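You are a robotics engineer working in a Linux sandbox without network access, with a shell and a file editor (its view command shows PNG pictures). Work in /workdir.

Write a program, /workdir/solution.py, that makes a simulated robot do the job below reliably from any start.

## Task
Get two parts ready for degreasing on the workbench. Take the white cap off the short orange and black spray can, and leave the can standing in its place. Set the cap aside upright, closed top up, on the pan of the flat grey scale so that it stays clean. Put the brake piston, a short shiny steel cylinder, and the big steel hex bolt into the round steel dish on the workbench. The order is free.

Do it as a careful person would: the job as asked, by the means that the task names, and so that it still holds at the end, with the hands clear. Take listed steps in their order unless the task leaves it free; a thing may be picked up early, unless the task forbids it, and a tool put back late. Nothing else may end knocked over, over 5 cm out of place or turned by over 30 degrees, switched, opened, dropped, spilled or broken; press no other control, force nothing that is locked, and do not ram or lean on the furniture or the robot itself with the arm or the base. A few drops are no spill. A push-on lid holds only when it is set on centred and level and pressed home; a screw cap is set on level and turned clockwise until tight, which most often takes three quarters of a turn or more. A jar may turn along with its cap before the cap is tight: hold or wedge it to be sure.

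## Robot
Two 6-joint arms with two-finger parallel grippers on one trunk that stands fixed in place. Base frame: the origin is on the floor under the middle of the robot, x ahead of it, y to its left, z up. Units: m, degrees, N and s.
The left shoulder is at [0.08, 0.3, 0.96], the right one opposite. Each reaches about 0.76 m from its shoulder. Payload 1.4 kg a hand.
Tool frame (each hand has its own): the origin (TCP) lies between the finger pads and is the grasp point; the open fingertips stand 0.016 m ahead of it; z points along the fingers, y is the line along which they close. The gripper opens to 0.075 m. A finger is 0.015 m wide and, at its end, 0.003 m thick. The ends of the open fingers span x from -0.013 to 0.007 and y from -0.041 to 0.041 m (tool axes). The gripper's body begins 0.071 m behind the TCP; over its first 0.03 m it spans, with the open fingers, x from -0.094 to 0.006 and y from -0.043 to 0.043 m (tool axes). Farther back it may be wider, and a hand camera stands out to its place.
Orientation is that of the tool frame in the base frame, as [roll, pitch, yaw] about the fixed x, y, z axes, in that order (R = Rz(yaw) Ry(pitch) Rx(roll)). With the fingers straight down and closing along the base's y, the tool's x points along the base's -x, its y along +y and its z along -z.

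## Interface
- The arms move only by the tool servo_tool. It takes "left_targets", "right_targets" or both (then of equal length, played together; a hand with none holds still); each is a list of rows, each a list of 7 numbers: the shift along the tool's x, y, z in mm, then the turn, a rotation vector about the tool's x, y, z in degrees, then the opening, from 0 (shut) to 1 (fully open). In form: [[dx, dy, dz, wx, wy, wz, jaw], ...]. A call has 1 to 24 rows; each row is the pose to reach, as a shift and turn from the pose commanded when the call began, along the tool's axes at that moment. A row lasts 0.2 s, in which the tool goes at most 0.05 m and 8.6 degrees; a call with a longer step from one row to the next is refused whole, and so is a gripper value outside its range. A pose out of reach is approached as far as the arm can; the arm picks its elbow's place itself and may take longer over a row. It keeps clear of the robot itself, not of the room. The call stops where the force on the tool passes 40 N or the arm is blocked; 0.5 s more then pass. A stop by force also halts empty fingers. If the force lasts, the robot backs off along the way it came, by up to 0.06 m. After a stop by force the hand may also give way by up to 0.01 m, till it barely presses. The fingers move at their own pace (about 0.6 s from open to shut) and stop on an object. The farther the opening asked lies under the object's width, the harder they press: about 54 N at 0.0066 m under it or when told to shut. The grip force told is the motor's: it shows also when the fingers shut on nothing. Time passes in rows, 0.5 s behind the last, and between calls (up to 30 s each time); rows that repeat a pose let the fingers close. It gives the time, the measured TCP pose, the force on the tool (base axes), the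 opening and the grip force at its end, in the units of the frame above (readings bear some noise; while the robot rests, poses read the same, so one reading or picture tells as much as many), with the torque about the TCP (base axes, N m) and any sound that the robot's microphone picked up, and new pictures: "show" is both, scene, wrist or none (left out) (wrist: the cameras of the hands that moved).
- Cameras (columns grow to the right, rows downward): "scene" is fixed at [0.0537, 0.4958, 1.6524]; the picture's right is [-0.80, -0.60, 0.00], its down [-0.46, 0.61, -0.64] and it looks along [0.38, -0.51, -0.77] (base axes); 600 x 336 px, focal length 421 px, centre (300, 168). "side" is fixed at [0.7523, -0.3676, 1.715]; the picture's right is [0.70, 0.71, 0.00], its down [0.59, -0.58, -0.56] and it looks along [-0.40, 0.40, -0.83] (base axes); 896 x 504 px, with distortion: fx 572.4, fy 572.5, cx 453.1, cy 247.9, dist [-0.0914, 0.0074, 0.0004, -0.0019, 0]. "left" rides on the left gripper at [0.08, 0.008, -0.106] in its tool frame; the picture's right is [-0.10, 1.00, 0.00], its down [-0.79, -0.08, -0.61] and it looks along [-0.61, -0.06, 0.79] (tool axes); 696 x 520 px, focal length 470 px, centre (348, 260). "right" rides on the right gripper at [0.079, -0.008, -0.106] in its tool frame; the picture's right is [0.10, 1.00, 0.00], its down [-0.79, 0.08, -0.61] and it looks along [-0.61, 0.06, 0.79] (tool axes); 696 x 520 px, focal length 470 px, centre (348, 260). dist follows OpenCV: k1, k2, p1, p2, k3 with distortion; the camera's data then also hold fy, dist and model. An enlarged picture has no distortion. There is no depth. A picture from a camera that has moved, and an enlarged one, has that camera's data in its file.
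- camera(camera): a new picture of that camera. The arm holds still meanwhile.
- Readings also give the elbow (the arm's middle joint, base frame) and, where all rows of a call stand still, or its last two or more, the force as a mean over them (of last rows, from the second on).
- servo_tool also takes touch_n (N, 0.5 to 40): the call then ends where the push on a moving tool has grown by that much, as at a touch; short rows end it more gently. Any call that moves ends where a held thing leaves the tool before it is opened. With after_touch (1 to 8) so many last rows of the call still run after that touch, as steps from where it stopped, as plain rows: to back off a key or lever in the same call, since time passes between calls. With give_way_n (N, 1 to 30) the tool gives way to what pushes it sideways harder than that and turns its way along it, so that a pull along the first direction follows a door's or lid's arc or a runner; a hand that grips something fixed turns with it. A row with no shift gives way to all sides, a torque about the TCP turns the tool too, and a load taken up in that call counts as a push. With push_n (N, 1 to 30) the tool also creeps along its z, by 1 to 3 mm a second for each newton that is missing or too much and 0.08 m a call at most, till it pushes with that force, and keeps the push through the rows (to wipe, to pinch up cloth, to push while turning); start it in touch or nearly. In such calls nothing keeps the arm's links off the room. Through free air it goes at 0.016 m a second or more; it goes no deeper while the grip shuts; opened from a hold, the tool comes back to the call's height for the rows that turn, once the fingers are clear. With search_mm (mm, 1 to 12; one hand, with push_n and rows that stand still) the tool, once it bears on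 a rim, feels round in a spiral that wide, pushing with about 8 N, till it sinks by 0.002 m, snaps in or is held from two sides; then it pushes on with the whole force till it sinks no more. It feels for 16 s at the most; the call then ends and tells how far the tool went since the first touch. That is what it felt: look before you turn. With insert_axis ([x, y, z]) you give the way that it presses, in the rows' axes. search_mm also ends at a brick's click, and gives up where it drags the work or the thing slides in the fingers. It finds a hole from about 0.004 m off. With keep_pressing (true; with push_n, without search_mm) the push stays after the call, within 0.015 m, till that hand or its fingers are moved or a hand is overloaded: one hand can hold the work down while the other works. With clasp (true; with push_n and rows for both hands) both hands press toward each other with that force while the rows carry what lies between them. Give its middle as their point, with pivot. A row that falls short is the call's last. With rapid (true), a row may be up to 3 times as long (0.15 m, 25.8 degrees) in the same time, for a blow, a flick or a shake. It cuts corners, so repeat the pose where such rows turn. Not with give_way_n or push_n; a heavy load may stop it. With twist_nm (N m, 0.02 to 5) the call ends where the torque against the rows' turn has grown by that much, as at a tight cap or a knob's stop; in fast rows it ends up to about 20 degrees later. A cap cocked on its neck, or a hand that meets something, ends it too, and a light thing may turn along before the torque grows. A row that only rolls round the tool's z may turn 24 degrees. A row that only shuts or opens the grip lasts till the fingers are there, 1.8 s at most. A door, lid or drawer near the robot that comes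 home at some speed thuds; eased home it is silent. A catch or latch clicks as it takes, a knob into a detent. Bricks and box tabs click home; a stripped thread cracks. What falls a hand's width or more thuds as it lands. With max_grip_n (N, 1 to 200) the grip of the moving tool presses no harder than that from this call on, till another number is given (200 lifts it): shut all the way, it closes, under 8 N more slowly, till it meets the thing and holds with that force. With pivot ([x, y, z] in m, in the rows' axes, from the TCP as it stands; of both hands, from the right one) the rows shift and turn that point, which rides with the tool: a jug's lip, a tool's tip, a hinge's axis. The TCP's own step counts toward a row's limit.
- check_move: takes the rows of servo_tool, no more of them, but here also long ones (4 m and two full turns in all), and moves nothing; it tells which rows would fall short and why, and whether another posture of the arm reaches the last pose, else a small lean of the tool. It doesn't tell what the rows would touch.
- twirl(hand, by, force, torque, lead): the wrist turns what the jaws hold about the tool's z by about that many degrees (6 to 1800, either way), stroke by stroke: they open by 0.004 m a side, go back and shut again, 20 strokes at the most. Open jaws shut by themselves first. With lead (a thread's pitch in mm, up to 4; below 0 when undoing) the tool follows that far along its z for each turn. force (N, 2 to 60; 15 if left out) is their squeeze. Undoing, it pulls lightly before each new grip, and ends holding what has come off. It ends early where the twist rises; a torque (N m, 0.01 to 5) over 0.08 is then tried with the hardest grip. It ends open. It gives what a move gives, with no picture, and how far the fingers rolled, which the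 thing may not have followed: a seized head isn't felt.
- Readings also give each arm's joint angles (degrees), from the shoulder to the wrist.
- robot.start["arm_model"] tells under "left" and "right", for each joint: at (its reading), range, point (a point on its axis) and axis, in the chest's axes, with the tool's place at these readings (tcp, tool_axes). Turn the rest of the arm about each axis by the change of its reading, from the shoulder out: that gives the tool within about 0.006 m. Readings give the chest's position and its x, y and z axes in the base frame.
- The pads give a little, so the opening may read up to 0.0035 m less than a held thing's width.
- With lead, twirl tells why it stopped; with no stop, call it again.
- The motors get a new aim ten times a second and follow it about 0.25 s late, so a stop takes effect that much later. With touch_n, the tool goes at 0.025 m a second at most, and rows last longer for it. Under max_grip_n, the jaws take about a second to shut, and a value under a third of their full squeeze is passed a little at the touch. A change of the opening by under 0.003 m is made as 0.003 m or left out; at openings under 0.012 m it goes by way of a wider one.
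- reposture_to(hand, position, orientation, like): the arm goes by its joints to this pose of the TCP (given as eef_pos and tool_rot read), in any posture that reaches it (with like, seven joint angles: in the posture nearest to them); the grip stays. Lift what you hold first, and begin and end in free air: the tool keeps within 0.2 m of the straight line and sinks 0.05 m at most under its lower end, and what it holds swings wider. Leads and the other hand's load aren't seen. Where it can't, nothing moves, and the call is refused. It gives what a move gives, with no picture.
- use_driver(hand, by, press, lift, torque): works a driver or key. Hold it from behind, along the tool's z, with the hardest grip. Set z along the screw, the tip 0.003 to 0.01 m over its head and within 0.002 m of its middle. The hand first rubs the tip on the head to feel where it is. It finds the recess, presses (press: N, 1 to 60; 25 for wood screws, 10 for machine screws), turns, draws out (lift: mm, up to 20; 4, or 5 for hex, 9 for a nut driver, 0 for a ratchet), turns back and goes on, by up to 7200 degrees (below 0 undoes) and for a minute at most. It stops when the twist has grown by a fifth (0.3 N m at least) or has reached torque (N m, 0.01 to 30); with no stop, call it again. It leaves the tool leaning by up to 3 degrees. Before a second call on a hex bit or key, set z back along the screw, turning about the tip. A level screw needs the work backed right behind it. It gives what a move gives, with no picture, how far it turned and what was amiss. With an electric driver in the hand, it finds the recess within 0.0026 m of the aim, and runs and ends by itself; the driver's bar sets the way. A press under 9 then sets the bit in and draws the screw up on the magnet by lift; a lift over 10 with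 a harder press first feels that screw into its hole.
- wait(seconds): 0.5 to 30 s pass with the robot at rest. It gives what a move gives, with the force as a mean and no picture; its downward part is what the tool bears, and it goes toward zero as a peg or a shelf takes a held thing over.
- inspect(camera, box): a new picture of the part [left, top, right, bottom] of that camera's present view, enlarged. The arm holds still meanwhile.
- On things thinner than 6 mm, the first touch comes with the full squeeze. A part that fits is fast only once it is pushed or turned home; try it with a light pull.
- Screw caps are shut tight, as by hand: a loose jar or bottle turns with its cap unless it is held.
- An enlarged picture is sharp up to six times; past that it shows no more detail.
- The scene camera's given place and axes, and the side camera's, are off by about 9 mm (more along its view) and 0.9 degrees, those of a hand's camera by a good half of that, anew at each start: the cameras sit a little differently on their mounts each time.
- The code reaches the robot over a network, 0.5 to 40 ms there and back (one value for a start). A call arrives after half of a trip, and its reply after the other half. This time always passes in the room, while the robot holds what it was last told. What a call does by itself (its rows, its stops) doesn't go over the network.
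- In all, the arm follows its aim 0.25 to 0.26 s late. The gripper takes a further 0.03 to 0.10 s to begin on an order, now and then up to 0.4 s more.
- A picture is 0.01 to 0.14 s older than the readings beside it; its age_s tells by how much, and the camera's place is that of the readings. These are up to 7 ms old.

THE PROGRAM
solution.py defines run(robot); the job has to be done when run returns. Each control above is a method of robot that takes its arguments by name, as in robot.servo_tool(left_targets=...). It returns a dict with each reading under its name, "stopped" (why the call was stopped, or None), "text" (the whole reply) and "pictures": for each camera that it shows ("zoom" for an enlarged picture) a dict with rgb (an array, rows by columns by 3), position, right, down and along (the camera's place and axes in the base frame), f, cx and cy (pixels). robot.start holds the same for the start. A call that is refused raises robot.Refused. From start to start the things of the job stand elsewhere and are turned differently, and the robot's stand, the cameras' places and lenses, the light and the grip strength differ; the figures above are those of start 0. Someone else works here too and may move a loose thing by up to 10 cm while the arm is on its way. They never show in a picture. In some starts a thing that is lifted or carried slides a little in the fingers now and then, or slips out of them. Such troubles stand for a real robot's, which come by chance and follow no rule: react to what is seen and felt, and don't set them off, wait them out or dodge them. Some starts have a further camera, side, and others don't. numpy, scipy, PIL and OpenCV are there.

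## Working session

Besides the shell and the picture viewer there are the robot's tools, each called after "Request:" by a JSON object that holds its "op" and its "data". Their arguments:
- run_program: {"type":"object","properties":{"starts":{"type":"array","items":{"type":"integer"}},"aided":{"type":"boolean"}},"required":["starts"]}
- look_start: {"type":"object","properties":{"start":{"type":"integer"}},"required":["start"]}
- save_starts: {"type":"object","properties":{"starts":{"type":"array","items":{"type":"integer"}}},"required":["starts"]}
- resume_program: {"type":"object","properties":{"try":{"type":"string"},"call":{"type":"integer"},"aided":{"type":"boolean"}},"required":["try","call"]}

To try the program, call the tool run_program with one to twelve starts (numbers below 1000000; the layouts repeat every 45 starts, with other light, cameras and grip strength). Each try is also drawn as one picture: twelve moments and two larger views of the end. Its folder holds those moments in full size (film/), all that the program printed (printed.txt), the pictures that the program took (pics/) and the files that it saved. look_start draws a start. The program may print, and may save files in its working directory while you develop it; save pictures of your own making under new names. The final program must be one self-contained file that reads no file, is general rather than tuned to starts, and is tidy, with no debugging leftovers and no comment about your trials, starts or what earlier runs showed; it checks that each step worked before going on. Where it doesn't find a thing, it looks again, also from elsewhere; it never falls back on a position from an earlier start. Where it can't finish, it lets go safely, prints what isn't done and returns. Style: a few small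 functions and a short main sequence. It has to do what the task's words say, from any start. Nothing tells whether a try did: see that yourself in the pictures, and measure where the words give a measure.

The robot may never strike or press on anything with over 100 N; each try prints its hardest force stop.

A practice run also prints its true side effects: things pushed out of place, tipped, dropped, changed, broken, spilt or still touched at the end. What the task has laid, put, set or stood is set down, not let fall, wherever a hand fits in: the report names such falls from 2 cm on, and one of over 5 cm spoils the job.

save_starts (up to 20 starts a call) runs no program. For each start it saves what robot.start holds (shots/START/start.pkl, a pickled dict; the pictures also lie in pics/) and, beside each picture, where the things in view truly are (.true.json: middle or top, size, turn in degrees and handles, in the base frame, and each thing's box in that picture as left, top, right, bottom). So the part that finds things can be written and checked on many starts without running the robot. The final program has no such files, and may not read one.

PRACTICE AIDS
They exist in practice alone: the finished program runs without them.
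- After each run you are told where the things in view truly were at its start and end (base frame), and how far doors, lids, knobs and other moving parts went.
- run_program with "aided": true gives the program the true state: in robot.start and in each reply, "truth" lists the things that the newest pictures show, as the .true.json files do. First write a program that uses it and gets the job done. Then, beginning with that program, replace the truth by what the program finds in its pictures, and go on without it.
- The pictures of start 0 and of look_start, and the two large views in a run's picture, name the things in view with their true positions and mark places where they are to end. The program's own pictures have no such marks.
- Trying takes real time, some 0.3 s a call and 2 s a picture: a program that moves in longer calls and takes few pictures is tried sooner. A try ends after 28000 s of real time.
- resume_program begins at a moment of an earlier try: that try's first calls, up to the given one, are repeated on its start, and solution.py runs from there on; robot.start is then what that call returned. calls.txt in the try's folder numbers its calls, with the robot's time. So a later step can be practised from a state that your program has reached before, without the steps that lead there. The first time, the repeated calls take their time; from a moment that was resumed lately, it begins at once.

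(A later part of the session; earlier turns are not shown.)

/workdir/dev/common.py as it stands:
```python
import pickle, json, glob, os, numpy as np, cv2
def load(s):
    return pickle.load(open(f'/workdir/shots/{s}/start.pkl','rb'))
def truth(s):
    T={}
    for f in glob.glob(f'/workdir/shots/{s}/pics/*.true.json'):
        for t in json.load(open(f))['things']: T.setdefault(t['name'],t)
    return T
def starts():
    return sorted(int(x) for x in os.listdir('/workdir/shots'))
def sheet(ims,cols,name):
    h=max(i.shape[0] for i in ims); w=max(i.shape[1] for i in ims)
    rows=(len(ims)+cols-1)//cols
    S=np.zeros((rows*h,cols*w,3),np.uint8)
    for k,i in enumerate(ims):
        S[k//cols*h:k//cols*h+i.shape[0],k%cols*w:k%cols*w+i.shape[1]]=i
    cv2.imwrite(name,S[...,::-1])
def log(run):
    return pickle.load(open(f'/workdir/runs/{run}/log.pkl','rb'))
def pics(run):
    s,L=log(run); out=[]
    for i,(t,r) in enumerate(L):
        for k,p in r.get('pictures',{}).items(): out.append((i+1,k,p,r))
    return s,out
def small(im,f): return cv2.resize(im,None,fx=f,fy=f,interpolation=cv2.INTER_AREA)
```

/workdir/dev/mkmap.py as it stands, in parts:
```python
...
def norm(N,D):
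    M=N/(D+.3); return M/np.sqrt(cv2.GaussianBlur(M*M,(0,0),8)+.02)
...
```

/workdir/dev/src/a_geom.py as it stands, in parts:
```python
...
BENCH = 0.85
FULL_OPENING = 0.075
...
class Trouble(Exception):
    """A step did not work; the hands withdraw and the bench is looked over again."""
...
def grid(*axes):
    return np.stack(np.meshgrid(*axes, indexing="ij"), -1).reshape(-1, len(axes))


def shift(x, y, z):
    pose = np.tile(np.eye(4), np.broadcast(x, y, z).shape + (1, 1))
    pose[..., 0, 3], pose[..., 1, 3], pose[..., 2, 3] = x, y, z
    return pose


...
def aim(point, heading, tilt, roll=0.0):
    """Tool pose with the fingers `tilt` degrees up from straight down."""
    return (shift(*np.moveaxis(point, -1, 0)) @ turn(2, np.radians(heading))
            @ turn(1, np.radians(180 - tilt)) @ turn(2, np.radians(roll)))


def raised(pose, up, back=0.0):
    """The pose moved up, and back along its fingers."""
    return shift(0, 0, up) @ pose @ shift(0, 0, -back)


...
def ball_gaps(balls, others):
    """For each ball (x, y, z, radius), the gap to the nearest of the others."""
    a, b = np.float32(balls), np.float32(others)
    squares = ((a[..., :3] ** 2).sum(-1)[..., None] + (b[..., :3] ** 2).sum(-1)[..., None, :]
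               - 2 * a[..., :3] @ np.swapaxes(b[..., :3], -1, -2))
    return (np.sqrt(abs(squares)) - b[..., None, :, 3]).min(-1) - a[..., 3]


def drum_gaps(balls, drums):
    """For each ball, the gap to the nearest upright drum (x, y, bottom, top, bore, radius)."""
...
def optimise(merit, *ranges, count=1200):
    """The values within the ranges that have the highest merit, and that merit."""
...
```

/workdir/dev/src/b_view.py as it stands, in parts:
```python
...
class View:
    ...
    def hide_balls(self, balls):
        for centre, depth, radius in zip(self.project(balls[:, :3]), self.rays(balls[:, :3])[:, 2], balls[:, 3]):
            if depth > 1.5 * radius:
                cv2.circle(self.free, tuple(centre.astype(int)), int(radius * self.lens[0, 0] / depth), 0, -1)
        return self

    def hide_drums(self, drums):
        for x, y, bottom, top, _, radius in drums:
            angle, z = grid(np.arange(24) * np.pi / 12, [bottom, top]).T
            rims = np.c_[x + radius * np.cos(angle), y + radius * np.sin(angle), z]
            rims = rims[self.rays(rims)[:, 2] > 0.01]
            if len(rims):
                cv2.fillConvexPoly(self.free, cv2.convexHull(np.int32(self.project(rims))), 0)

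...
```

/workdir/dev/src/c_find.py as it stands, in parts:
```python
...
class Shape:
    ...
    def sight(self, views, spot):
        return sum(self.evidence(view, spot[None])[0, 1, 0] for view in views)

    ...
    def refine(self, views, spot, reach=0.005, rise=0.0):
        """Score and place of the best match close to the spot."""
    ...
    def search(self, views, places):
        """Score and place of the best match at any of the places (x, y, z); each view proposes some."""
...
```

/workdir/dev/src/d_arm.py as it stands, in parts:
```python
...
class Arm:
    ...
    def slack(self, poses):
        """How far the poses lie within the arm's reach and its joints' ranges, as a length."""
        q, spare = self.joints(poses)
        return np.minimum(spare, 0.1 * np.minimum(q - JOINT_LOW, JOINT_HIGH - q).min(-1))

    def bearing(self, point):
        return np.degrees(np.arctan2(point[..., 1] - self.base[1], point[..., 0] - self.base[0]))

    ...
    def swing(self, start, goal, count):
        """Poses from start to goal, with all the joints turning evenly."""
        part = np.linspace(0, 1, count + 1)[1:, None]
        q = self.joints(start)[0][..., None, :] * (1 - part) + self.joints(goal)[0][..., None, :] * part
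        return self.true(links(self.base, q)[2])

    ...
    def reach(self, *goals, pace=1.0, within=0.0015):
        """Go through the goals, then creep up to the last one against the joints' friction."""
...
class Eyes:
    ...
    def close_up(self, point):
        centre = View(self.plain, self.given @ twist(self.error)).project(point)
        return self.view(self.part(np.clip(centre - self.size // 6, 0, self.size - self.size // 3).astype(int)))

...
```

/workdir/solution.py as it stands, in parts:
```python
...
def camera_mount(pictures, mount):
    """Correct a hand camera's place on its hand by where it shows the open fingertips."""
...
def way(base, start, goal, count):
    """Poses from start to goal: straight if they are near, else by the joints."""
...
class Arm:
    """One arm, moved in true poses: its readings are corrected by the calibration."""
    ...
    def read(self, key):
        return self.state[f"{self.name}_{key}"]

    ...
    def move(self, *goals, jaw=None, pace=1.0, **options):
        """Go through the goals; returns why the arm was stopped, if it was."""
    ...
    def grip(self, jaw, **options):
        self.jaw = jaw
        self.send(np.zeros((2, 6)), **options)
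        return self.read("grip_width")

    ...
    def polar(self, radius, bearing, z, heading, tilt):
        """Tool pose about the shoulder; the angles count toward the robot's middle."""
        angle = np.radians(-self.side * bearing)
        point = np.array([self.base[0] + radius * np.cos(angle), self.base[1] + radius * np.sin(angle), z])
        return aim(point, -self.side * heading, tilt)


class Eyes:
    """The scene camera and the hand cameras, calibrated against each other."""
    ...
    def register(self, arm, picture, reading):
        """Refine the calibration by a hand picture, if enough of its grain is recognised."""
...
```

```bash
cd /workdir/dev; sed -i 's/^JOINT_LOW = .*/JOINT_LOW = np.radians([-140, -85, -30, -72, -86, -116])/; s/^JOINT_HIGH = .*/JOINT_HIGH = np.radians([140, 115, 158, 100, 86, 116])/' src/a_geom.py
cat > src/e_shop.py <<'E'


# ---------------------------------------------------------------- the bench

PARK = (0.16, -10, 1.04, -10, 25)
TOUR = [(0.27, 20, 1.02, 20, 10), (0.28, 45, 1.04, 50, 15), (0.30, 35, 1.06, 10, 20), (0.30, 0, 1.06, 25, 20),
        (0.22, 25, 1.04, 25, 25)]
CAP_SEAT, CAP_HEIGHT, PAN_HEIGHT, DISH_FLOOR = 0.13, 0.046, 0.033, 0.002


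def places_round(centre, reach, z=BENCH):
    offsets = grid(*[np.arange(-reach, reach, 0.003)] * 2)
    offsets = offsets[np.linalg.norm(offsets, axis=1) < reach]
    return np.c_[centre[:2] + offsets, np.full(len(offsets), z)]


def apart(a, b):
    return np.linalg.norm(a[:2] - b[:2])


class Workshop:
    """Both arms, the cameras, and where the things on the bench were last seen."""

    def __init__(self, robot):
        readings = dict(robot.start)
        self.left, self.right = self.arms = Arm(robot, readings, "left", 1), Arm(robot, readings, "right", -1)
        self.eyes, self.spots = Eyes(robot, self.arms), {}

    def other(self, arm):
        return self.left if arm is self.right else self.right

    def drums(self, *skipped):
        return [drum for name, spot in self.spots.items() if name not in skipped for drum in SHAPES[name].drums(spot)]

    def room(self, arm, poses, opening=None, touching=None):
        """Least distance of the arm from the things, the bench, the other arm and its own limits.

        `touching` names the things that the hand is after; its fingers and load may then meet the bench.
        """
        balls = arm.balls(poses, opening)
        gaps = np.minimum(drum_gaps(balls, self.drums(*touching or ())), ball_gaps(balls, self.other(arm).balls()))
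        heights = (balls[..., 2] - balls[..., 3] - BENCH)[..., 2 * len(FINGER) + len(arm.load) if touching else 0:]
        return np.minimum(np.minimum(gaps.min(-1), heights.min(-1)), arm.slack(poses) + 0.003)

    def travel(self, arm, goal, within=0.004):
        """Take the arm to the goal by a short way that keeps clear of everything known."""
        start = arm.pose()

        def vias(up, back, goal_up, goal_back):
            angles = np.radians([arm.bearing(start[:3, 3]), arm.bearing(goal[:3, 3])])
            return [shift(-b * np.cos(angle), -b * np.sin(angle), u) @ end
                    for end, angle, u, b in zip((start, goal), angles, (up, goal_up), (back, goal_back))]

        def path(*values):
            first, second = vias(*values)
            return np.concatenate([arm.swing(start, first, 6), arm.swing(first, second, 14), arm.swing(second, goal, 6)], -3)

        def merit(*values):
            poses = path(*values)
            lengths = 0.003 + np.linalg.norm(np.gradient(poses[..., :3, 3], axis=-2), axis=-1)
            squeeze = np.maximum(0.04 - self.room(arm, poses), 0) / 0.015
            return -(lengths * (1 + squeeze ** 3)).sum(-1) - 100 * np.maximum(-arm.slack(np.array(vias(*values))), 0).sum(0)

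        tightest = min(0.035, self.room(arm, np.array([start, goal])).min() - 0.001)
        if self.room(arm, arm.way(start, goal, 30)).min() > tightest:
            return arm.reach(goal, within=within)
        values = optimise(merit, *[(0, 0.16), (0, 0.22)] * 2, count=160)[0]
        if self.room(arm, path(*values)).min() < min(0.008, tightest - 0.003):
            raise Trouble(f"there is no clear way for the {arm.name} hand")
        arm.reach(*vias(*values), goal, within=within)

    def park(self, arm):
        self.travel(arm, arm.polar(*PARK), within=0.02)

    def tour(self, arm):
        """The hand's pictures of the bench from a few sides; they also calibrate the arm."""
        shots = []
        for pose in (arm.polar(*values) for values in TOUR):
            if self.room(arm, pose) > 0.03:
                self.travel(arm, pose, within=0.02)
                shots.append(arm.shot())
        self.park(arm)
        if not self.eyes.samples[arm]:
            arm.mount = camera_mount([shot[0] for shot in shots], arm.mount)
        for shot in shots:
            self.eyes.register(arm, shot)
        return [(arm, shot) for shot in shots]

    def survey(self):
        """Find all the things afresh."""
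        for arm in self.arms:
            self.park(arm)
        whole = self.eyes.whole()
        shots = self.tour(self.left) + self.tour(self.right)
        views = [self.eyes.view(whole)] + [arm.view(*shot) for arm, shot in shots[::-1]]
        bench = places_round(np.array([0.4, 0.0]), 0.6)
        bench = bench[(bench[:, 0] > 0.27) & (np.hypot(bench[:, 0] - 0.06, abs(bench[:, 1]) - 0.3) < 0.8)]
        self.spots = {}
        for name, shape in SHAPES.items():
            if name == "cap":
                continue
            score, spot = shape.search(views, bench)
            if score > shape.least:
                self.spots[name] = spot
                for view in views:
                    view.hide_drums(shape.drums(spot))

    def look(self, name, arm=None, hand_only=False):
        """Look at a thing again and follow it if it was moved; returns whether it was seen."""
        shape, spot, views = SHAPES[name], self.spots[name], []
        if arm:
            shot = arm.shot()
            if not hand_only:
                self.eyes.register(arm, shot)
            views.append(arm.view(*shot).hide_balls(self.other(arm).balls()))
        if not hand_only:
            views.append(self.eyes.close_up(spot[:3]))
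        if name != "can" and name != "cap":
            for view in views:
                view.hide_drums(self.drums(name, "scale", "dish", "bolt", "piston", "cap"))
        score, spot = shape.refine(views, spot, reach=0.012, rise=0.008 * hand_only)
        if score < 0.7 * shape.least and shape.sight(views, spot) > 0.25:
            score, spot = shape.search(views, places_round(spot, 0.13, spot[2]))
            score *= 0.7
        if score > 0.7 * shape.least:
            self.spots[name] = spot
        return score > 0.7 * shape.least
E
cat > src/f_job.py <<'E'


# ---------------------------------------------------------------- piston and bolt

def bolt_skew(spot, heading):
    return abs((heading - np.degrees(spot[3]) + 90) % 180 - 90)


def part_grip(name, spot, heading, tilt):
    """Pose and opening for gripping the part, and how well that grip suits it, as a length."""
    if name == "piston":
        return aim(spot[:3] + [0, 0, 0.021], heading, tilt), 0.064 + 0 * heading, 0.03
    skew = bolt_skew(spot, heading)
    by_ends = skew > 60
    along = np.multiply.outer(np.where(by_ends, 0, 0.004), [np.cos(spot[3]), np.sin(spot[3]), 0])
    pose = aim(spot[:3] + along + [0, 0, 0.008], heading, tilt) @ shift(-0.001, 0, -0.01)
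    return pose, np.where(by_ends, FULL_OPENING, 0.04), np.where(by_ends, 0.009 - (90 - skew) * 0.001, (42 - skew) * 0.0006)


def in_dish(shop, name, height, tilt, swing, x, y):
    """Pose that rests the part on the dish's floor, x and y from its middle."""
    dish = shop.spots["dish"]
    point = dish[:3] + np.stack(np.broadcast_arrays(x, y, height + DISH_FLOOR), -1)
    return aim(point, shop.right.bearing(dish) + swing, tilt)


def dish_merit(shop, name, pose, width):
    """Room for setting the part down; the piston goes to one side and leaves the middle to the bolt."""
    arm, off = shop.right, np.linalg.norm(pose[..., :2, 3] - shop.spots["dish"][:2], axis=-1)
    room = shop.room(arm, np.array([pose, raised(pose, 0.06)]), np.minimum(width + 0.018, FULL_OPENING), [name]).min(0)
    if name == "piston":
        return np.minimum(room, np.minimum(0.043 - off, (off - 0.012) / 2))
    return np.minimum(room, 0.04 - off)


IN_DISH = (-70, 70), (-0.04, 0.04), (-0.04, 0.04)


def plan_pick(shop, name):
    """Heading and tilt of a grip from which the part can be set into the dish, or None."""
    arm, spot = shop.right, shop.spots[name]

    def merit(heading, tilt, *where):
        pose, opening, suits = part_grip(name, spot, heading, tilt)
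        room = shop.room(arm, np.array([pose, raised(pose, 0.03, 0.045)]), opening, [name]).min(0)
        width = 0.034 if name == "piston" else np.where(opening < 0.05, 0.01, 0.06)
        put = dish_merit(shop, name, in_dish(shop, name, pose[..., 2, 3] - spot[2], tilt, *where), width)
        return np.minimum(np.minimum(room, suits), np.minimum(put + 0.008, 0.025)) + 0.1 * np.minimum(put, 0.02) - 2e-5 * tilt

    values, best = optimise(merit, arm.bearing(spot) + np.array([-100, 100]), (0, 56), *IN_DISH, count=2400)
    return values[:2] if best > 0.004 else None


def draw_nearer(shop, name):
    """Drag a part that lies too far away toward the arm, under the shut fingers."""
    arm, spot = shop.right, shop.spots[name]
    outward = np.r_[spot[:2] - arm.base[:2], 0] / apart(spot, arm.base)

    def poses(heading, tilt, roll):
        on = aim(spot[:3] + 0.012 * outward + [0, 0, 0.01], heading, tilt, roll) @ shift(0, 0, -0.016)
        return np.array([raised(on, 0.03, 0.04), on, shift(*-0.06 * outward) @ on])

    def merit(heading, tilt, roll):
        return np.minimum(shop.room(arm, poses(heading, tilt, roll), 0.0, [name]).min(0), 0.015) - 1e-4 * tilt

    values, best = optimise(merit, arm.bearing(spot) + np.array([-40, 40]), (20, 75), (-100, 100))
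    if best < -0.004:
        raise Trouble(f"the {name} is out of reach")
    above, on, drawn = poses(*values)
    arm.grip(0.0)
    shop.travel(arm, above)
    if not shop.look(name, arm) or apart(shop.spots[name], spot) > 0.006:
        return
    arm.reach(raised(on, 0.015), pace=0.5)
    arm.move(raised(on, -0.01), touch_n=4)
    arm.move(drawn @ np.linalg.inv(on) @ arm.pose() if False else shift(*-0.06 * outward) @ arm.pose(), pace=0.25)
    arm.reach(raised(arm.pose(), 0.05, 0.03), pace=0.5, within=0.02)


def pick_up(shop, name):
    """Grip the part and lift it; returns the pose in which it was gripped."""
    arm = shop.right
    for _ in range(6):
        shop.look("can") if "can" in shop.spots else None
        spot, plan = shop.spots[name], plan_pick(shop, name)
        if plan is None:
            draw_nearer(shop, name)
        else:
            pose, opening, _ = part_grip(name, spot, *plan)
            arm.grip(opening)
            shop.travel(arm, raised(pose, 0.03, 0.045))
        if not shop.look(name, arm):
            raise Trouble(f"the {name} is not to be seen")
        if plan is not None and apart(shop.spots[name], spot) < 0.008 and abs(np.sin(shop.spots[name][3] - spot[3])) < 0.15:
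            break
    else:
        raise Trouble(f"the {name} could not be approached")
    pose, opening, _ = part_grip(name, shop.spots[name], *plan)
    if name == "bolt":
        arm.reach(raised(pose, 0.02), raised(pose, 0.008), pace=0.5)
        arm.move(raised(pose, -0.006), touch_n=4)
    else:
        arm.reach(pose, pace=0.5, within=0.002)
    if arm.grip(0.0, max_grip_n=200) < 0.004:
        arm.grip(opening)
        arm.move(raised(pose, 0.03, 0.045), pace=0.5)
        raise Trouble(f"the fingers shut beside the {name}")
    gripped, spot = arm.pose(), shop.spots.pop(name)
    arm.load = np.array([[0, 0, 0.004, 0.02]])
    arm.reach(raised(gripped, 0.05, 0.01), pace=0.5, within=0.02)
    return gripped


def set_down(arm, pose):
    """Lower the load to the pose until it rests, let go and draw the fingers clear."""
    arm.reach(raised(pose, 0.012), pace=0.5, within=0.002)
    width = arm.width()
    arm.move(raised(pose, -0.008), touch_n=4)
    if arm.width() < 0.004 or arm.width() < width - 0.02:
        raise Trouble("the load has left the fingers")
    arm.load = NO_LOAD
    arm.grip(width + 0.018)


def put_in_dish(shop, name):
    arm = shop.right
    gripped = pick_up(shop, name)
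    height, tilt = gripped[2, 3] - BENCH, np.degrees(np.arccos(-gripped[2, 2]))
    shop.look("dish")
    for _ in range(4):
        dish = shop.spots["dish"]
        values, best = optimise(lambda *where: dish_merit(shop, name, in_dish(shop, name, height, tilt, *where), arm.width()), *IN_DISH)
        shop.travel(arm, raised(in_dish(shop, name, height, tilt, *values), 0.062))
        if shop.look("dish", arm) and apart(shop.spots["dish"], dish) < 0.008:
            break
    else:
        raise Trouble("the dish is not to be seen")
    pose = in_dish(shop, name, height, tilt, *values)
    set_down(arm, pose)
    if name == "piston":
        shop.spots[name] = np.r_[pose[:2, 3], BENCH + DISH_FLOOR, 0]
    arm.reach(raised(pose, 0.065), pace=0.5, within=0.02)


# ---------------------------------------------------------------- the cap

def can_grip(spot, heading, tilt, height):
    return aim(spot[:3] + np.multiply.outer(height, [0, 0, 1]), heading, tilt) @ shift(0, 0, -0.005)


def cap_grip(spot, heading, tilt):
    return aim(spot[:3] + [0, 0, 0.031], heading, tilt) @ shift(0.002, 0, -0.003)


def on_pan(shop, tilt, heading, x):
    return cap_grip(shop.spots["scale"] + [0, 0, PAN_HEIGHT, 0], heading, tilt) if x is None else shift(x, 0, 0) @ on_pan(shop, tilt, heading, None)


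ON_PAN = (-60, 60), (-0.025, 0.01)


def pan_merit(shop, tilt, heading, x):
    pose = on_pan(shop, tilt, heading, x)
    return np.minimum(shop.room(shop.left, np.array([pose, raised(pose, 0.03, 0.06)]), FULL_OPENING, ["cap"]).min(0), 0.02) - 0.05 * abs(x)


def plan_pull(shop):
    """Values for can_grip and for cap_grip with which the hands keep clear of each other."""
    left, right, can = shop.left, shop.right, shop.spots["can"]

    def merit(heading, tilt, height, cap_heading, cap_tilt, *where):
        hold, pull = can_grip(can, heading, tilt, height), cap_grip(can + [0, 0, CAP_SEAT, 0], cap_heading, cap_tilt)
        holds, pulls = np.array([hold, raised(hold, 0.02, 0.065)]), np.array([pull, raised(pull, 0, 0.065), raised(pull, 0.05)])
        between = ball_gaps(left.balls(pulls[:2], FULL_OPENING), right.balls(hold, 0.066)).min((0, -1))
        margins = np.array([shop.room(right, holds, FULL_OPENING, ["can", "cap"]).min(0), between + 0.004,
                            shop.room(left, pulls, FULL_OPENING, ["can", "cap"]).min(0), pan_merit(shop, cap_tilt, *where)])
        return margins.min(0) + 0.1 * np.minimum(margins, 0.025).mean(0)

    values, best = optimise(merit, right.bearing(can) + np.array([-45, 70]), (60, 92), (0.07, 0.104),
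                            left.bearing(can) + np.array([-70, 45]), (15, 68), *ON_PAN, count=3000)
    if best < 0.002:
        raise Trouble("the hands cannot both get at the can")
    return values[:3], values[3:5]


def close_in(shop, arm, name, grip):
    """Bring the open fingers round the can or the cap in steps, each time after a look at it."""
    first = shop.spots[name]
    for back in (0.04, 0.02, 0.0, 0.0):
        if not shop.look(name, arm, hand_only=True) or apart(shop.spots[name], first) > 0.02:
            raise Trouble(f"the {name} is not where it was")
        arm.reach(raised(grip(shop.spots[name]), 0, back), pace=0.3, within=0.0015)


def set_cap_aside(shop):
    left, right = shop.arms
    for arm in shop.arms:
        shop.park(arm)
    right.grip(FULL_OPENING)
    shop.look("can")
    hold, pull = plan_pull(shop)
    shop.travel(right, raised(can_grip(shop.spots["can"], *hold), 0.02, 0.075))
    close_in(shop, right, "can", lambda spot: can_grip(spot, *hold))
    right.grip(0.0, max_grip_n=200)
    shop.spots["cap"] = shop.spots["can"] + [0, 0, CAP_SEAT, 0]
    shop.travel(left, raised(cap_grip(shop.spots["cap"], *pull), 0, 0.075))
    close_in(shop, left, "cap", lambda spot: cap_grip(spot, *pull))
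    left.grip(0.0, max_grip_n=45)
    del shop.spots["cap"]
    left.load = np.array([[0, 0, 0.008, 0.04]])
    left.reach(raised(left.pose(), 0.055), pace=0.15, within=0.01)
    shop.look("scale")
    where = optimise(lambda *where: pan_merit(shop, pull[1], *where), *ON_PAN)[0]
    pose = on_pan(shop, pull[1], *where)
    shop.travel(left, raised(pose, 0.035))
    set_down(left, pose)
    left.reach(raised(left.pose(), 0.02, 0.065), pace=0.3, within=0.02)
    shop.spots["cap"] = np.r_[pose[:2, 3], BENCH + PAN_HEIGHT, 0]
    right.grip(FULL_OPENING)
    right.reach(raised(right.pose(), 0.01, 0.075), pace=0.25, within=0.02)


def run(robot):
    shop = Workshop(robot)
    for arm in shop.arms:
        arm.move(raised(arm.pose(), 0.05))
        arm.move(aim(arm.pose()[:3, 3] + [0, 0, 0.04], 0, 15), arm.polar(*PARK))
    shop.survey()
    for step, *names in ((put_in_dish, "piston"), (put_in_dish, "bolt"), (set_cap_aside,)):
        try:
            step(shop, *names)
        except Trouble as trouble:
            print(trouble)
            break
    shop.survey()
E
cat > src/z_dev.py <<'E'


# ---- development only
import pickle, time, builtins, traceback
LOG=[]; NOTES=[]; TRUE={}
TN={'lid':'cap','brake piston':'piston','M10 hex bolt':'bolt','steel parts dish':'dish','scale pan':'scale','brake cleaner can':'tall can','small capped brake cleaner can':'can'}
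def fmt(x):
    if isinstance(x,(np.ndarray,np.floating,float)): return str(np.round(np.float64(x),4).tolist())
    if isinstance(x,(tuple,list)): return '('+' '.join(fmt(y) for y in x)+')'
    if isinstance(x,Arm): return x.name
    if isinstance(x,(Workshop,Shape)) or callable(x): return ''
    return str(x)
def note(*a): NOTES.append(' '.join(fmt(x) for x in a))
def truths(r):
    for t in r.get('truth') or []:
        if t['name'] in TN:
            n=TN[t['name']]; c=np.array(t.get('centre') or t['top']); 
            if n not in TRUE or np.linalg.norm(TRUE[n][0]-c)>.002 or abs(TRUE[n][1]-t.get('tilt',0))>2: note('      TRUE',n,c,'yaw',t['yaw'],'tilt',t.get('tilt')); TRUE[n]=c,t.get('tilt',0)
class Rec:
    def __init__(s,robot): s.r=robot; s.start=robot.start; s.Refused=robot.Refused; truths(s.start)
    def __getattr__(s,name):
        def f(**kw):
            r=getattr(s.r,name)(**kw); LOG.append(((name,kw),r))
            if name=='servo_tool':
                h='left' if 'left_targets' in kw else 'right'
                extra=[l for l in r['text'].split('\n') if not any(k in l for k in('eef_pos','tool_rot','_force','mean force','torque:','grip_width','joint angles','elbow','chest','time_s','joints allow','stopped'))]
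                note('   #%d'%len(LOG),r['time_s'],h[0],len(kw[h+'_targets']),'r',str(np.round(kw[h+'_targets'][-1],1).tolist()).replace(' ',''),{k:v for k,v in kw.items() if 'targets' not in k} or '','->',r[h+'_eef_pos'],'F',r[h+'_force'],'w',r[h+'_grip_width'],(r['stopped'] or '')[:110],extra or '')
            truths(r); return r
        return f
def traced(owner,name,show=lambda a,r:r,enter=False):
    get=(lambda:owner[name]) if isinstance(owner,dict) else (lambda:getattr(owner,name))
    if isinstance(owner,dict) and name not in owner or not isinstance(owner,dict) and not hasattr(owner,name): return
    old=get()
    def new(*a,**k):
        t=time.process_time()
        if enter: note('>>',name,*[x for x in a if not isinstance(x,np.ndarray) or x.size<8])
        try: r=old(*a,**k)
        except Trouble as e:
            if not getattr(e,'told',0): note('!! TROUBLE in',name,e); e.told=1
            raise
        if not enter:
            out=show(a,r)
            if out is not NotImplemented: note(name,out,'[%d %.1fs]'%(len(LOG),time.process_time()-t))
        return r
    owner.__setitem__(name,new) if isinstance(owner,dict) else setattr(owner,name,new)
def sname(s): return [k for k,v in SHAPES.items() if v is s][0] if s in SHAPES.values() else '?'
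def caller(n=3):
    import sys; return sys._getframe(n).f_code.co_name
traced(Shape,'search',lambda a,r:(sname(a[0]),len(a[1]),r))
traced(Shape,'refine',lambda a,r:NotImplemented if caller()=='search' else (sname(a[0]),r,'moved',(r[1]-a[2])*1000//.1/10,'sight',a[0].sight(a[1],r[1])))
traced(globals(),'optimise',lambda a,r:(caller(),r))
traced(Eyes,'adjust',lambda a,r:NotImplemented)
traced(Workshop,'tour',lambda a,r:(a[1].name,len(a[0].eyes.samples[a[1]]),np.degrees(a[1].error[:6]).round(1)))
for n in('put_in_dish','set_cap_aside','pick_up','draw_nearer','set_down','close_in','withdraw','uncap','let_go'): traced(globals(),n,enter=True)
for n in('survey','travel'): traced(Workshop,n,enter=True)
_run=run
def run(robot):
    t=time.process_time()
    try: _run(Rec(robot))
    except Exception: note(traceback.format_exc()); raise
    finally:
        note('cpu',time.process_time()-t,'calls',len(LOG))
        for (n,k),r in LOG:
            for p in r.get('pictures',{}).values(): p['rgb']=cv2.imencode('.jpg',p['rgb'],[1,97])[1]
        pickle.dump((robot.start,LOG),open('log.pkl','wb')); open('notes.txt','w').write('\n'.join(NOTES)+'\n')
E
python - <<'E'
s=open('common.py').read()
s=s.replace("    return pickle.load(open(f'/workdir/runs/{run}/log.pkl','rb'))","""    s,L=pickle.load(open(f'/workdir/runs/{run}/log.pkl','rb'))
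    for _,r in L:
        for p in r.get('pictures',{}).values():
            if p['rgb'].ndim<3: p['rgb']=cv2.imdecode(p['rgb'],1)
    return s,L""")
open('common.py','w').write(s)
E
cat > mk.sh <<'E'
#!/bin/bash
cd /workdir/dev/src; cat [a-f]_*.py $1 > /workdir/solution.py; cd /workdir; python -c "import solution"
E
./mk.sh z_dev.py; wc -l ../solution.py; df -h /workdir | tail -1
```

```text
1295 ../solution.py
/dev/vda        252G  3.3G   78G   5% /
```

Request:
{"op": "run_program", "data": {"starts": [0,2], "aided": true}}

```text
start 0: the program crashed; ended at 18 s after 21 calls; force stops 0; side effects: none; picture: runs/012_start0/film.png
truly, at the start (base frame, m): small capped brake cleaner can middle [0.576, 0.115, 0.931], turned -48.0 degrees; lid middle [0.576, 0.115, 1.003], turned -48.0 degrees; scale pan top [0.52, 0.3, 0.883], turned -90.0 degrees; brake piston middle [0.46, 0.07, 0.865], turned -116.0 degrees; steel parts dish middle [0.436, -0.203, 0.871], turned -1.0 degrees; M10 hex bolt middle [0.633, -0.09, 0.858], turned -172.0 degrees; scale tare key middle [0.42, 0.247, 0.879], slid to -0.0 (shut 0.0, open 0.002); parts scale middle [0.495, 0.3, 0.866], turned -90.0 degrees; sponge middle [0.68, -0.255, 0.866]; copper paste tin middle [0.675, 0.21, 0.863], turned -90.0 degrees; brake cleaner can middle [0.67, 0.315, 0.996], turned -90.0 degrees; left workbench drawer middle [0.675, 0.339, 0.724], slid to 0.0 (shut 0.0, open 0.685); brake disc middle [0.72, -0.42, 0.852], turned -90.0 degrees; middle workbench drawer middle [0.675, -0.1, 0.724], slid to 0.0 (shut 0.0, open 0.685)
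truly, at the end (base frame, m): small capped brake cleaner can middle [0.576, 0.115, 0.931], turned -48.0 degrees; lid middle [0.576, 0.115, 1.003], turned -48.0 degrees; scale pan top [0.52, 0.3, 0.883], turned -90.0 degrees; brake piston middle [0.46, 0.07, 0.865], turned -116.0 degrees; steel parts dish middle [0.436, -0.203, 0.871], turned -1.0 degrees; M10 hex bolt middle [0.633, -0.09, 0.858], turned -172.0 degrees; scale tare key middle [0.42, 0.247, 0.879], slid to -0.0 (shut 0.0, open 0.002); parts scale middle [0.495, 0.3, 0.866], turned -90.0 degrees
truly, parts that move: scale tare key slides from 0 (shut) to 2 (open) mm: -0 at the start, -0 to -0 on the way, -0 at the end; left workbench drawer slides from 0 (shut) to 685 (open) mm: 0 at the start, 0 to 0 on the way, 0 at the end; middle workbench drawer slides from 0 (shut) to 685 (open) mm: 0 at the start, 0 to 0 on the way, 0 at the end; bench can spray button slides from 0 (shut) to 3 (open) mm: -0 at the start, -0 to -0 on the way, -0 at the end
Traceback (most recent call last):
  File "solution.py", line 1289, in run
    try: _run(Rec(robot))
         ~~~~^^^^^^^^^^^^
  File "solution.py", line 1223, in run
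    shop.survey()
    ~~~~~~~~~~~^^
  File "solution.py", line 1267, in new
    try: r=old(*a,**k)
           ~~~^^^^^^^^
  File "solution.py", line 970, in survey
    score, spot = shape.search(views, bench)
                  ^^^^^^^^^^^^
AttributeError: 'Shape' object has no attribute 'search'

start 2: the program crashed; ended at 19 s after 21 calls; force stops 0; side effects: none; picture: runs/012_start2/film.png
truly, at the start (base frame, m): small capped brake cleaner can middle [0.534, 0.021, 0.931], turned 42.0 degrees; lid middle [0.534, 0.021, 1.003], turned 42.0 degrees; scale pan top [0.52, 0.3, 0.883], turned -90.0 degrees; brake piston middle [0.423, 0.042, 0.865], turned 134.0 degrees; steel parts dish middle [0.508, -0.222, 0.871], turned -58.0 degrees; M10 hex bolt middle [0.662, -0.007, 0.858], turned -128.0 degrees; scale tare key middle [0.42, 0.247, 0.879], slid to -0.0 (shut 0.0, open 0.002); parts scale middle [0.495, 0.3, 0.866], turned -90.0 degrees; sponge middle [0.68, -0.255, 0.866]; brake disc middle [0.72, -0.42, 0.852], turned -90.0 degrees; middle workbench drawer middle [0.675, -0.1, 0.724], slid to 0.0 (shut 0.0, open 0.685); brake cleaner can middle [0.67, 0.315, 0.996], turned -90.0 degrees; copper paste tin middle [0.675, 0.21, 0.863], turned -90.0 degrees; wire brush middle [0.775, -0.16, 0.87], turned -90.0 degrees; left workbench drawer middle [0.675, 0.339, 0.724], slid to 0.0 (shut 0.0, open 0.685); measuring jug middle [0.68, -0.62, 0.922], turned -90.0 degrees
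truly, at the end (base frame, m): small capped brake cleaner can middle [0.534, 0.021, 0.931], turned 42.0 degrees; lid middle [0.534, 0.021, 1.003], turned 42.0 degrees; scale pan top [0.52, 0.3, 0.883], turned -90.0 degrees; brake piston middle [0.423, 0.042, 0.865], turned 134.0 degrees; steel parts dish middle [0.508, -0.222, 0.871], turned -58.0 degrees; M10 hex bolt middle [0.662, -0.007, 0.858], turned -128.0 degrees; scale tare key middle [0.42, 0.247, 0.879], slid to -0.0 (shut 0.0, open 0.002); parts scale middle [0.495, 0.3, 0.866], turned -90.0 degrees
truly, parts that move: scale tare key slides from 0 (shut) to 2 (open) mm: -0 at the start, -0 to -0 on the way, -0 at the end; middle workbench drawer slides from 0 (shut) to 685 (open) mm: 0 at the start, 0 to 0 on the way, 0 at the end; left workbench drawer slides from 0 (shut) to 685 (open) mm: 0 at the start, 0 to 0 on the way, 0 at the end; bench can spray button slides from 0 (shut) to 3 (open) mm: -0 at the start, -0 to -0 on the way, -0 at the end
Traceback (most recent call last):
  File "solution.py", line 1289, in run
    try: _run(Rec(robot))
         ~~~~^^^^^^^^^^^^
  File "solution.py", line 1223, in run
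    shop.survey()
    ~~~~~~~~~~~^^
  File "solution.py", line 1267, in new
    try: r=old(*a,**k)
           ~~~^^^^^^^^
  File "solution.py", line 970, in survey
    score, spot = shape.search(views, bench)
                  ^^^^^^^^^^^^
AttributeError: 'Shape' object has no attribute 'search'
```

Request:
{"op": "run_program", "data": {"starts": [0], "aided": true}}

```text
start 0: the program crashed; ended at 130 s after 110 calls; force stops 0; side effects: lubricant can is still touched; picture: runs/013_start0/film.png
truly, at the start (base frame, m): small capped brake cleaner can middle [0.576, 0.115, 0.931], turned -48.0 degrees; lid middle [0.576, 0.115, 1.003], turned -48.0 degrees; scale pan top [0.52, 0.3, 0.883], turned -90.0 degrees; brake piston middle [0.46, 0.07, 0.865], turned -116.0 degrees; steel parts dish middle [0.436, -0.203, 0.871], turned -1.0 degrees; M10 hex bolt middle [0.633, -0.09, 0.858], turned -172.0 degrees; scale tare key middle [0.42, 0.247, 0.879], slid to -0.0 (shut 0.0, open 0.002); parts scale middle [0.495, 0.3, 0.866], turned -90.0 degrees; sponge middle [0.68, -0.255, 0.866]; copper paste tin middle [0.675, 0.21, 0.863], turned -90.0 degrees; brake cleaner can middle [0.67, 0.315, 0.996], turned -90.0 degrees; left workbench drawer middle [0.675, 0.339, 0.724], slid to 0.0 (shut 0.0, open 0.685); brake disc middle [0.72, -0.42, 0.852], turned -90.0 degrees; middle workbench drawer middle [0.675, -0.1, 0.724], slid to 0.0 (shut 0.0, open 0.685)
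truly, at the end (base frame, m): small capped brake cleaner can middle [0.575, 0.114, 0.931], turned -48.0 degrees; lid middle [0.575, 0.114, 1.003], turned -48.0 degrees; scale pan top [0.52, 0.3, 0.883], turned -90.0 degrees; brake piston middle [0.481, -0.211, 0.879], turned 175.0 degrees; steel parts dish middle [0.437, -0.203, 0.871], turned 0.0 degrees; M10 hex bolt middle [0.429, -0.203, 0.872], turned 166.0 degrees; copper paste tin middle [0.675, 0.21, 0.863], turned -90.0 degrees; spanner middle [0.73, 0.07, 0.854], turned -90.0 degrees; scale tare key middle [0.42, 0.247, 0.879], slid to -0.0 (shut 0.0, open 0.002); parts scale middle [0.495, 0.3, 0.866], turned -90.0 degrees; brake cleaner can middle [0.67, 0.315, 0.996], turned -90.0 degrees; motorcycle battery middle [0.84, 0.12, 0.921], turned -90.0 degrees; radiator cap middle [0.785, 0.28, 0.856], turned -90.0 degrees; bench can spray button middle [0.67, 0.315, 1.153], slid to -0.0 (shut 0.0, open 0.003); middle workbench drawer middle [0.675, -0.1, 0.724], slid to 0.0 (shut 0.0, open 0.685); left workbench drawer middle [0.675, 0.339, 0.724], slid to 0.0 (shut 0.0, open 0.685)
truly, parts that move: scale tare key slides from 0 (shut) to 2 (open) mm: -0 at the start, -0 to -0 on the way, -0 at the end; left workbench drawer slides from 0 (shut) to 685 (open) mm: 0 at the start, 0 to 0 on the way, 0 at the end; middle workbench drawer slides from 0 (shut) to 685 (open) mm: 0 at the start, 0 to 0 on the way, 0 at the end; bench can spray button slides from 0 (shut) to 3 (open) mm: -0 at the start, -0 to -0 on the way, -0 at the end; right workbench drawer slides from 0 (shut) to 685 (open) mm: 0 at the start, 0 to 0 on the way, 0 at the end
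the cap is not where it was
Traceback (most recent call last):
  File "solution.py", line 1018, in run
    try: _run(Rec(robot))
         ~~~~^^^^^^^^^^^^
  File "solution.py", line 959, in run
    shop.survey()
    ~~~~~~~~~~~^^
  File "solution.py", line 996, in new
    try: r=old(*a,**k)
           ~~~^^^^^^^^
  File "solution.py", line 689, in survey
    self.park(arm)
    ~~~~~~~~~^^^^^
  File "solution.py", line 670, in park
    self.travel(arm, arm.polar(*PARK), within=0.02)
    ~~~~~~~~~~~^^^^^^^^^^^^^^^^^^^^^^^^^^^^^^^^^^^^
  File "solution.py", line 996, in new
    try: r=old(*a,**k)
           ~~~^^^^^^^^
  File "solution.py", line 666, in travel
    raise Trouble(f"there is no clear way for the {arm.name} hand")
<run_path>.Trouble: there is no clear way for the right hand
```

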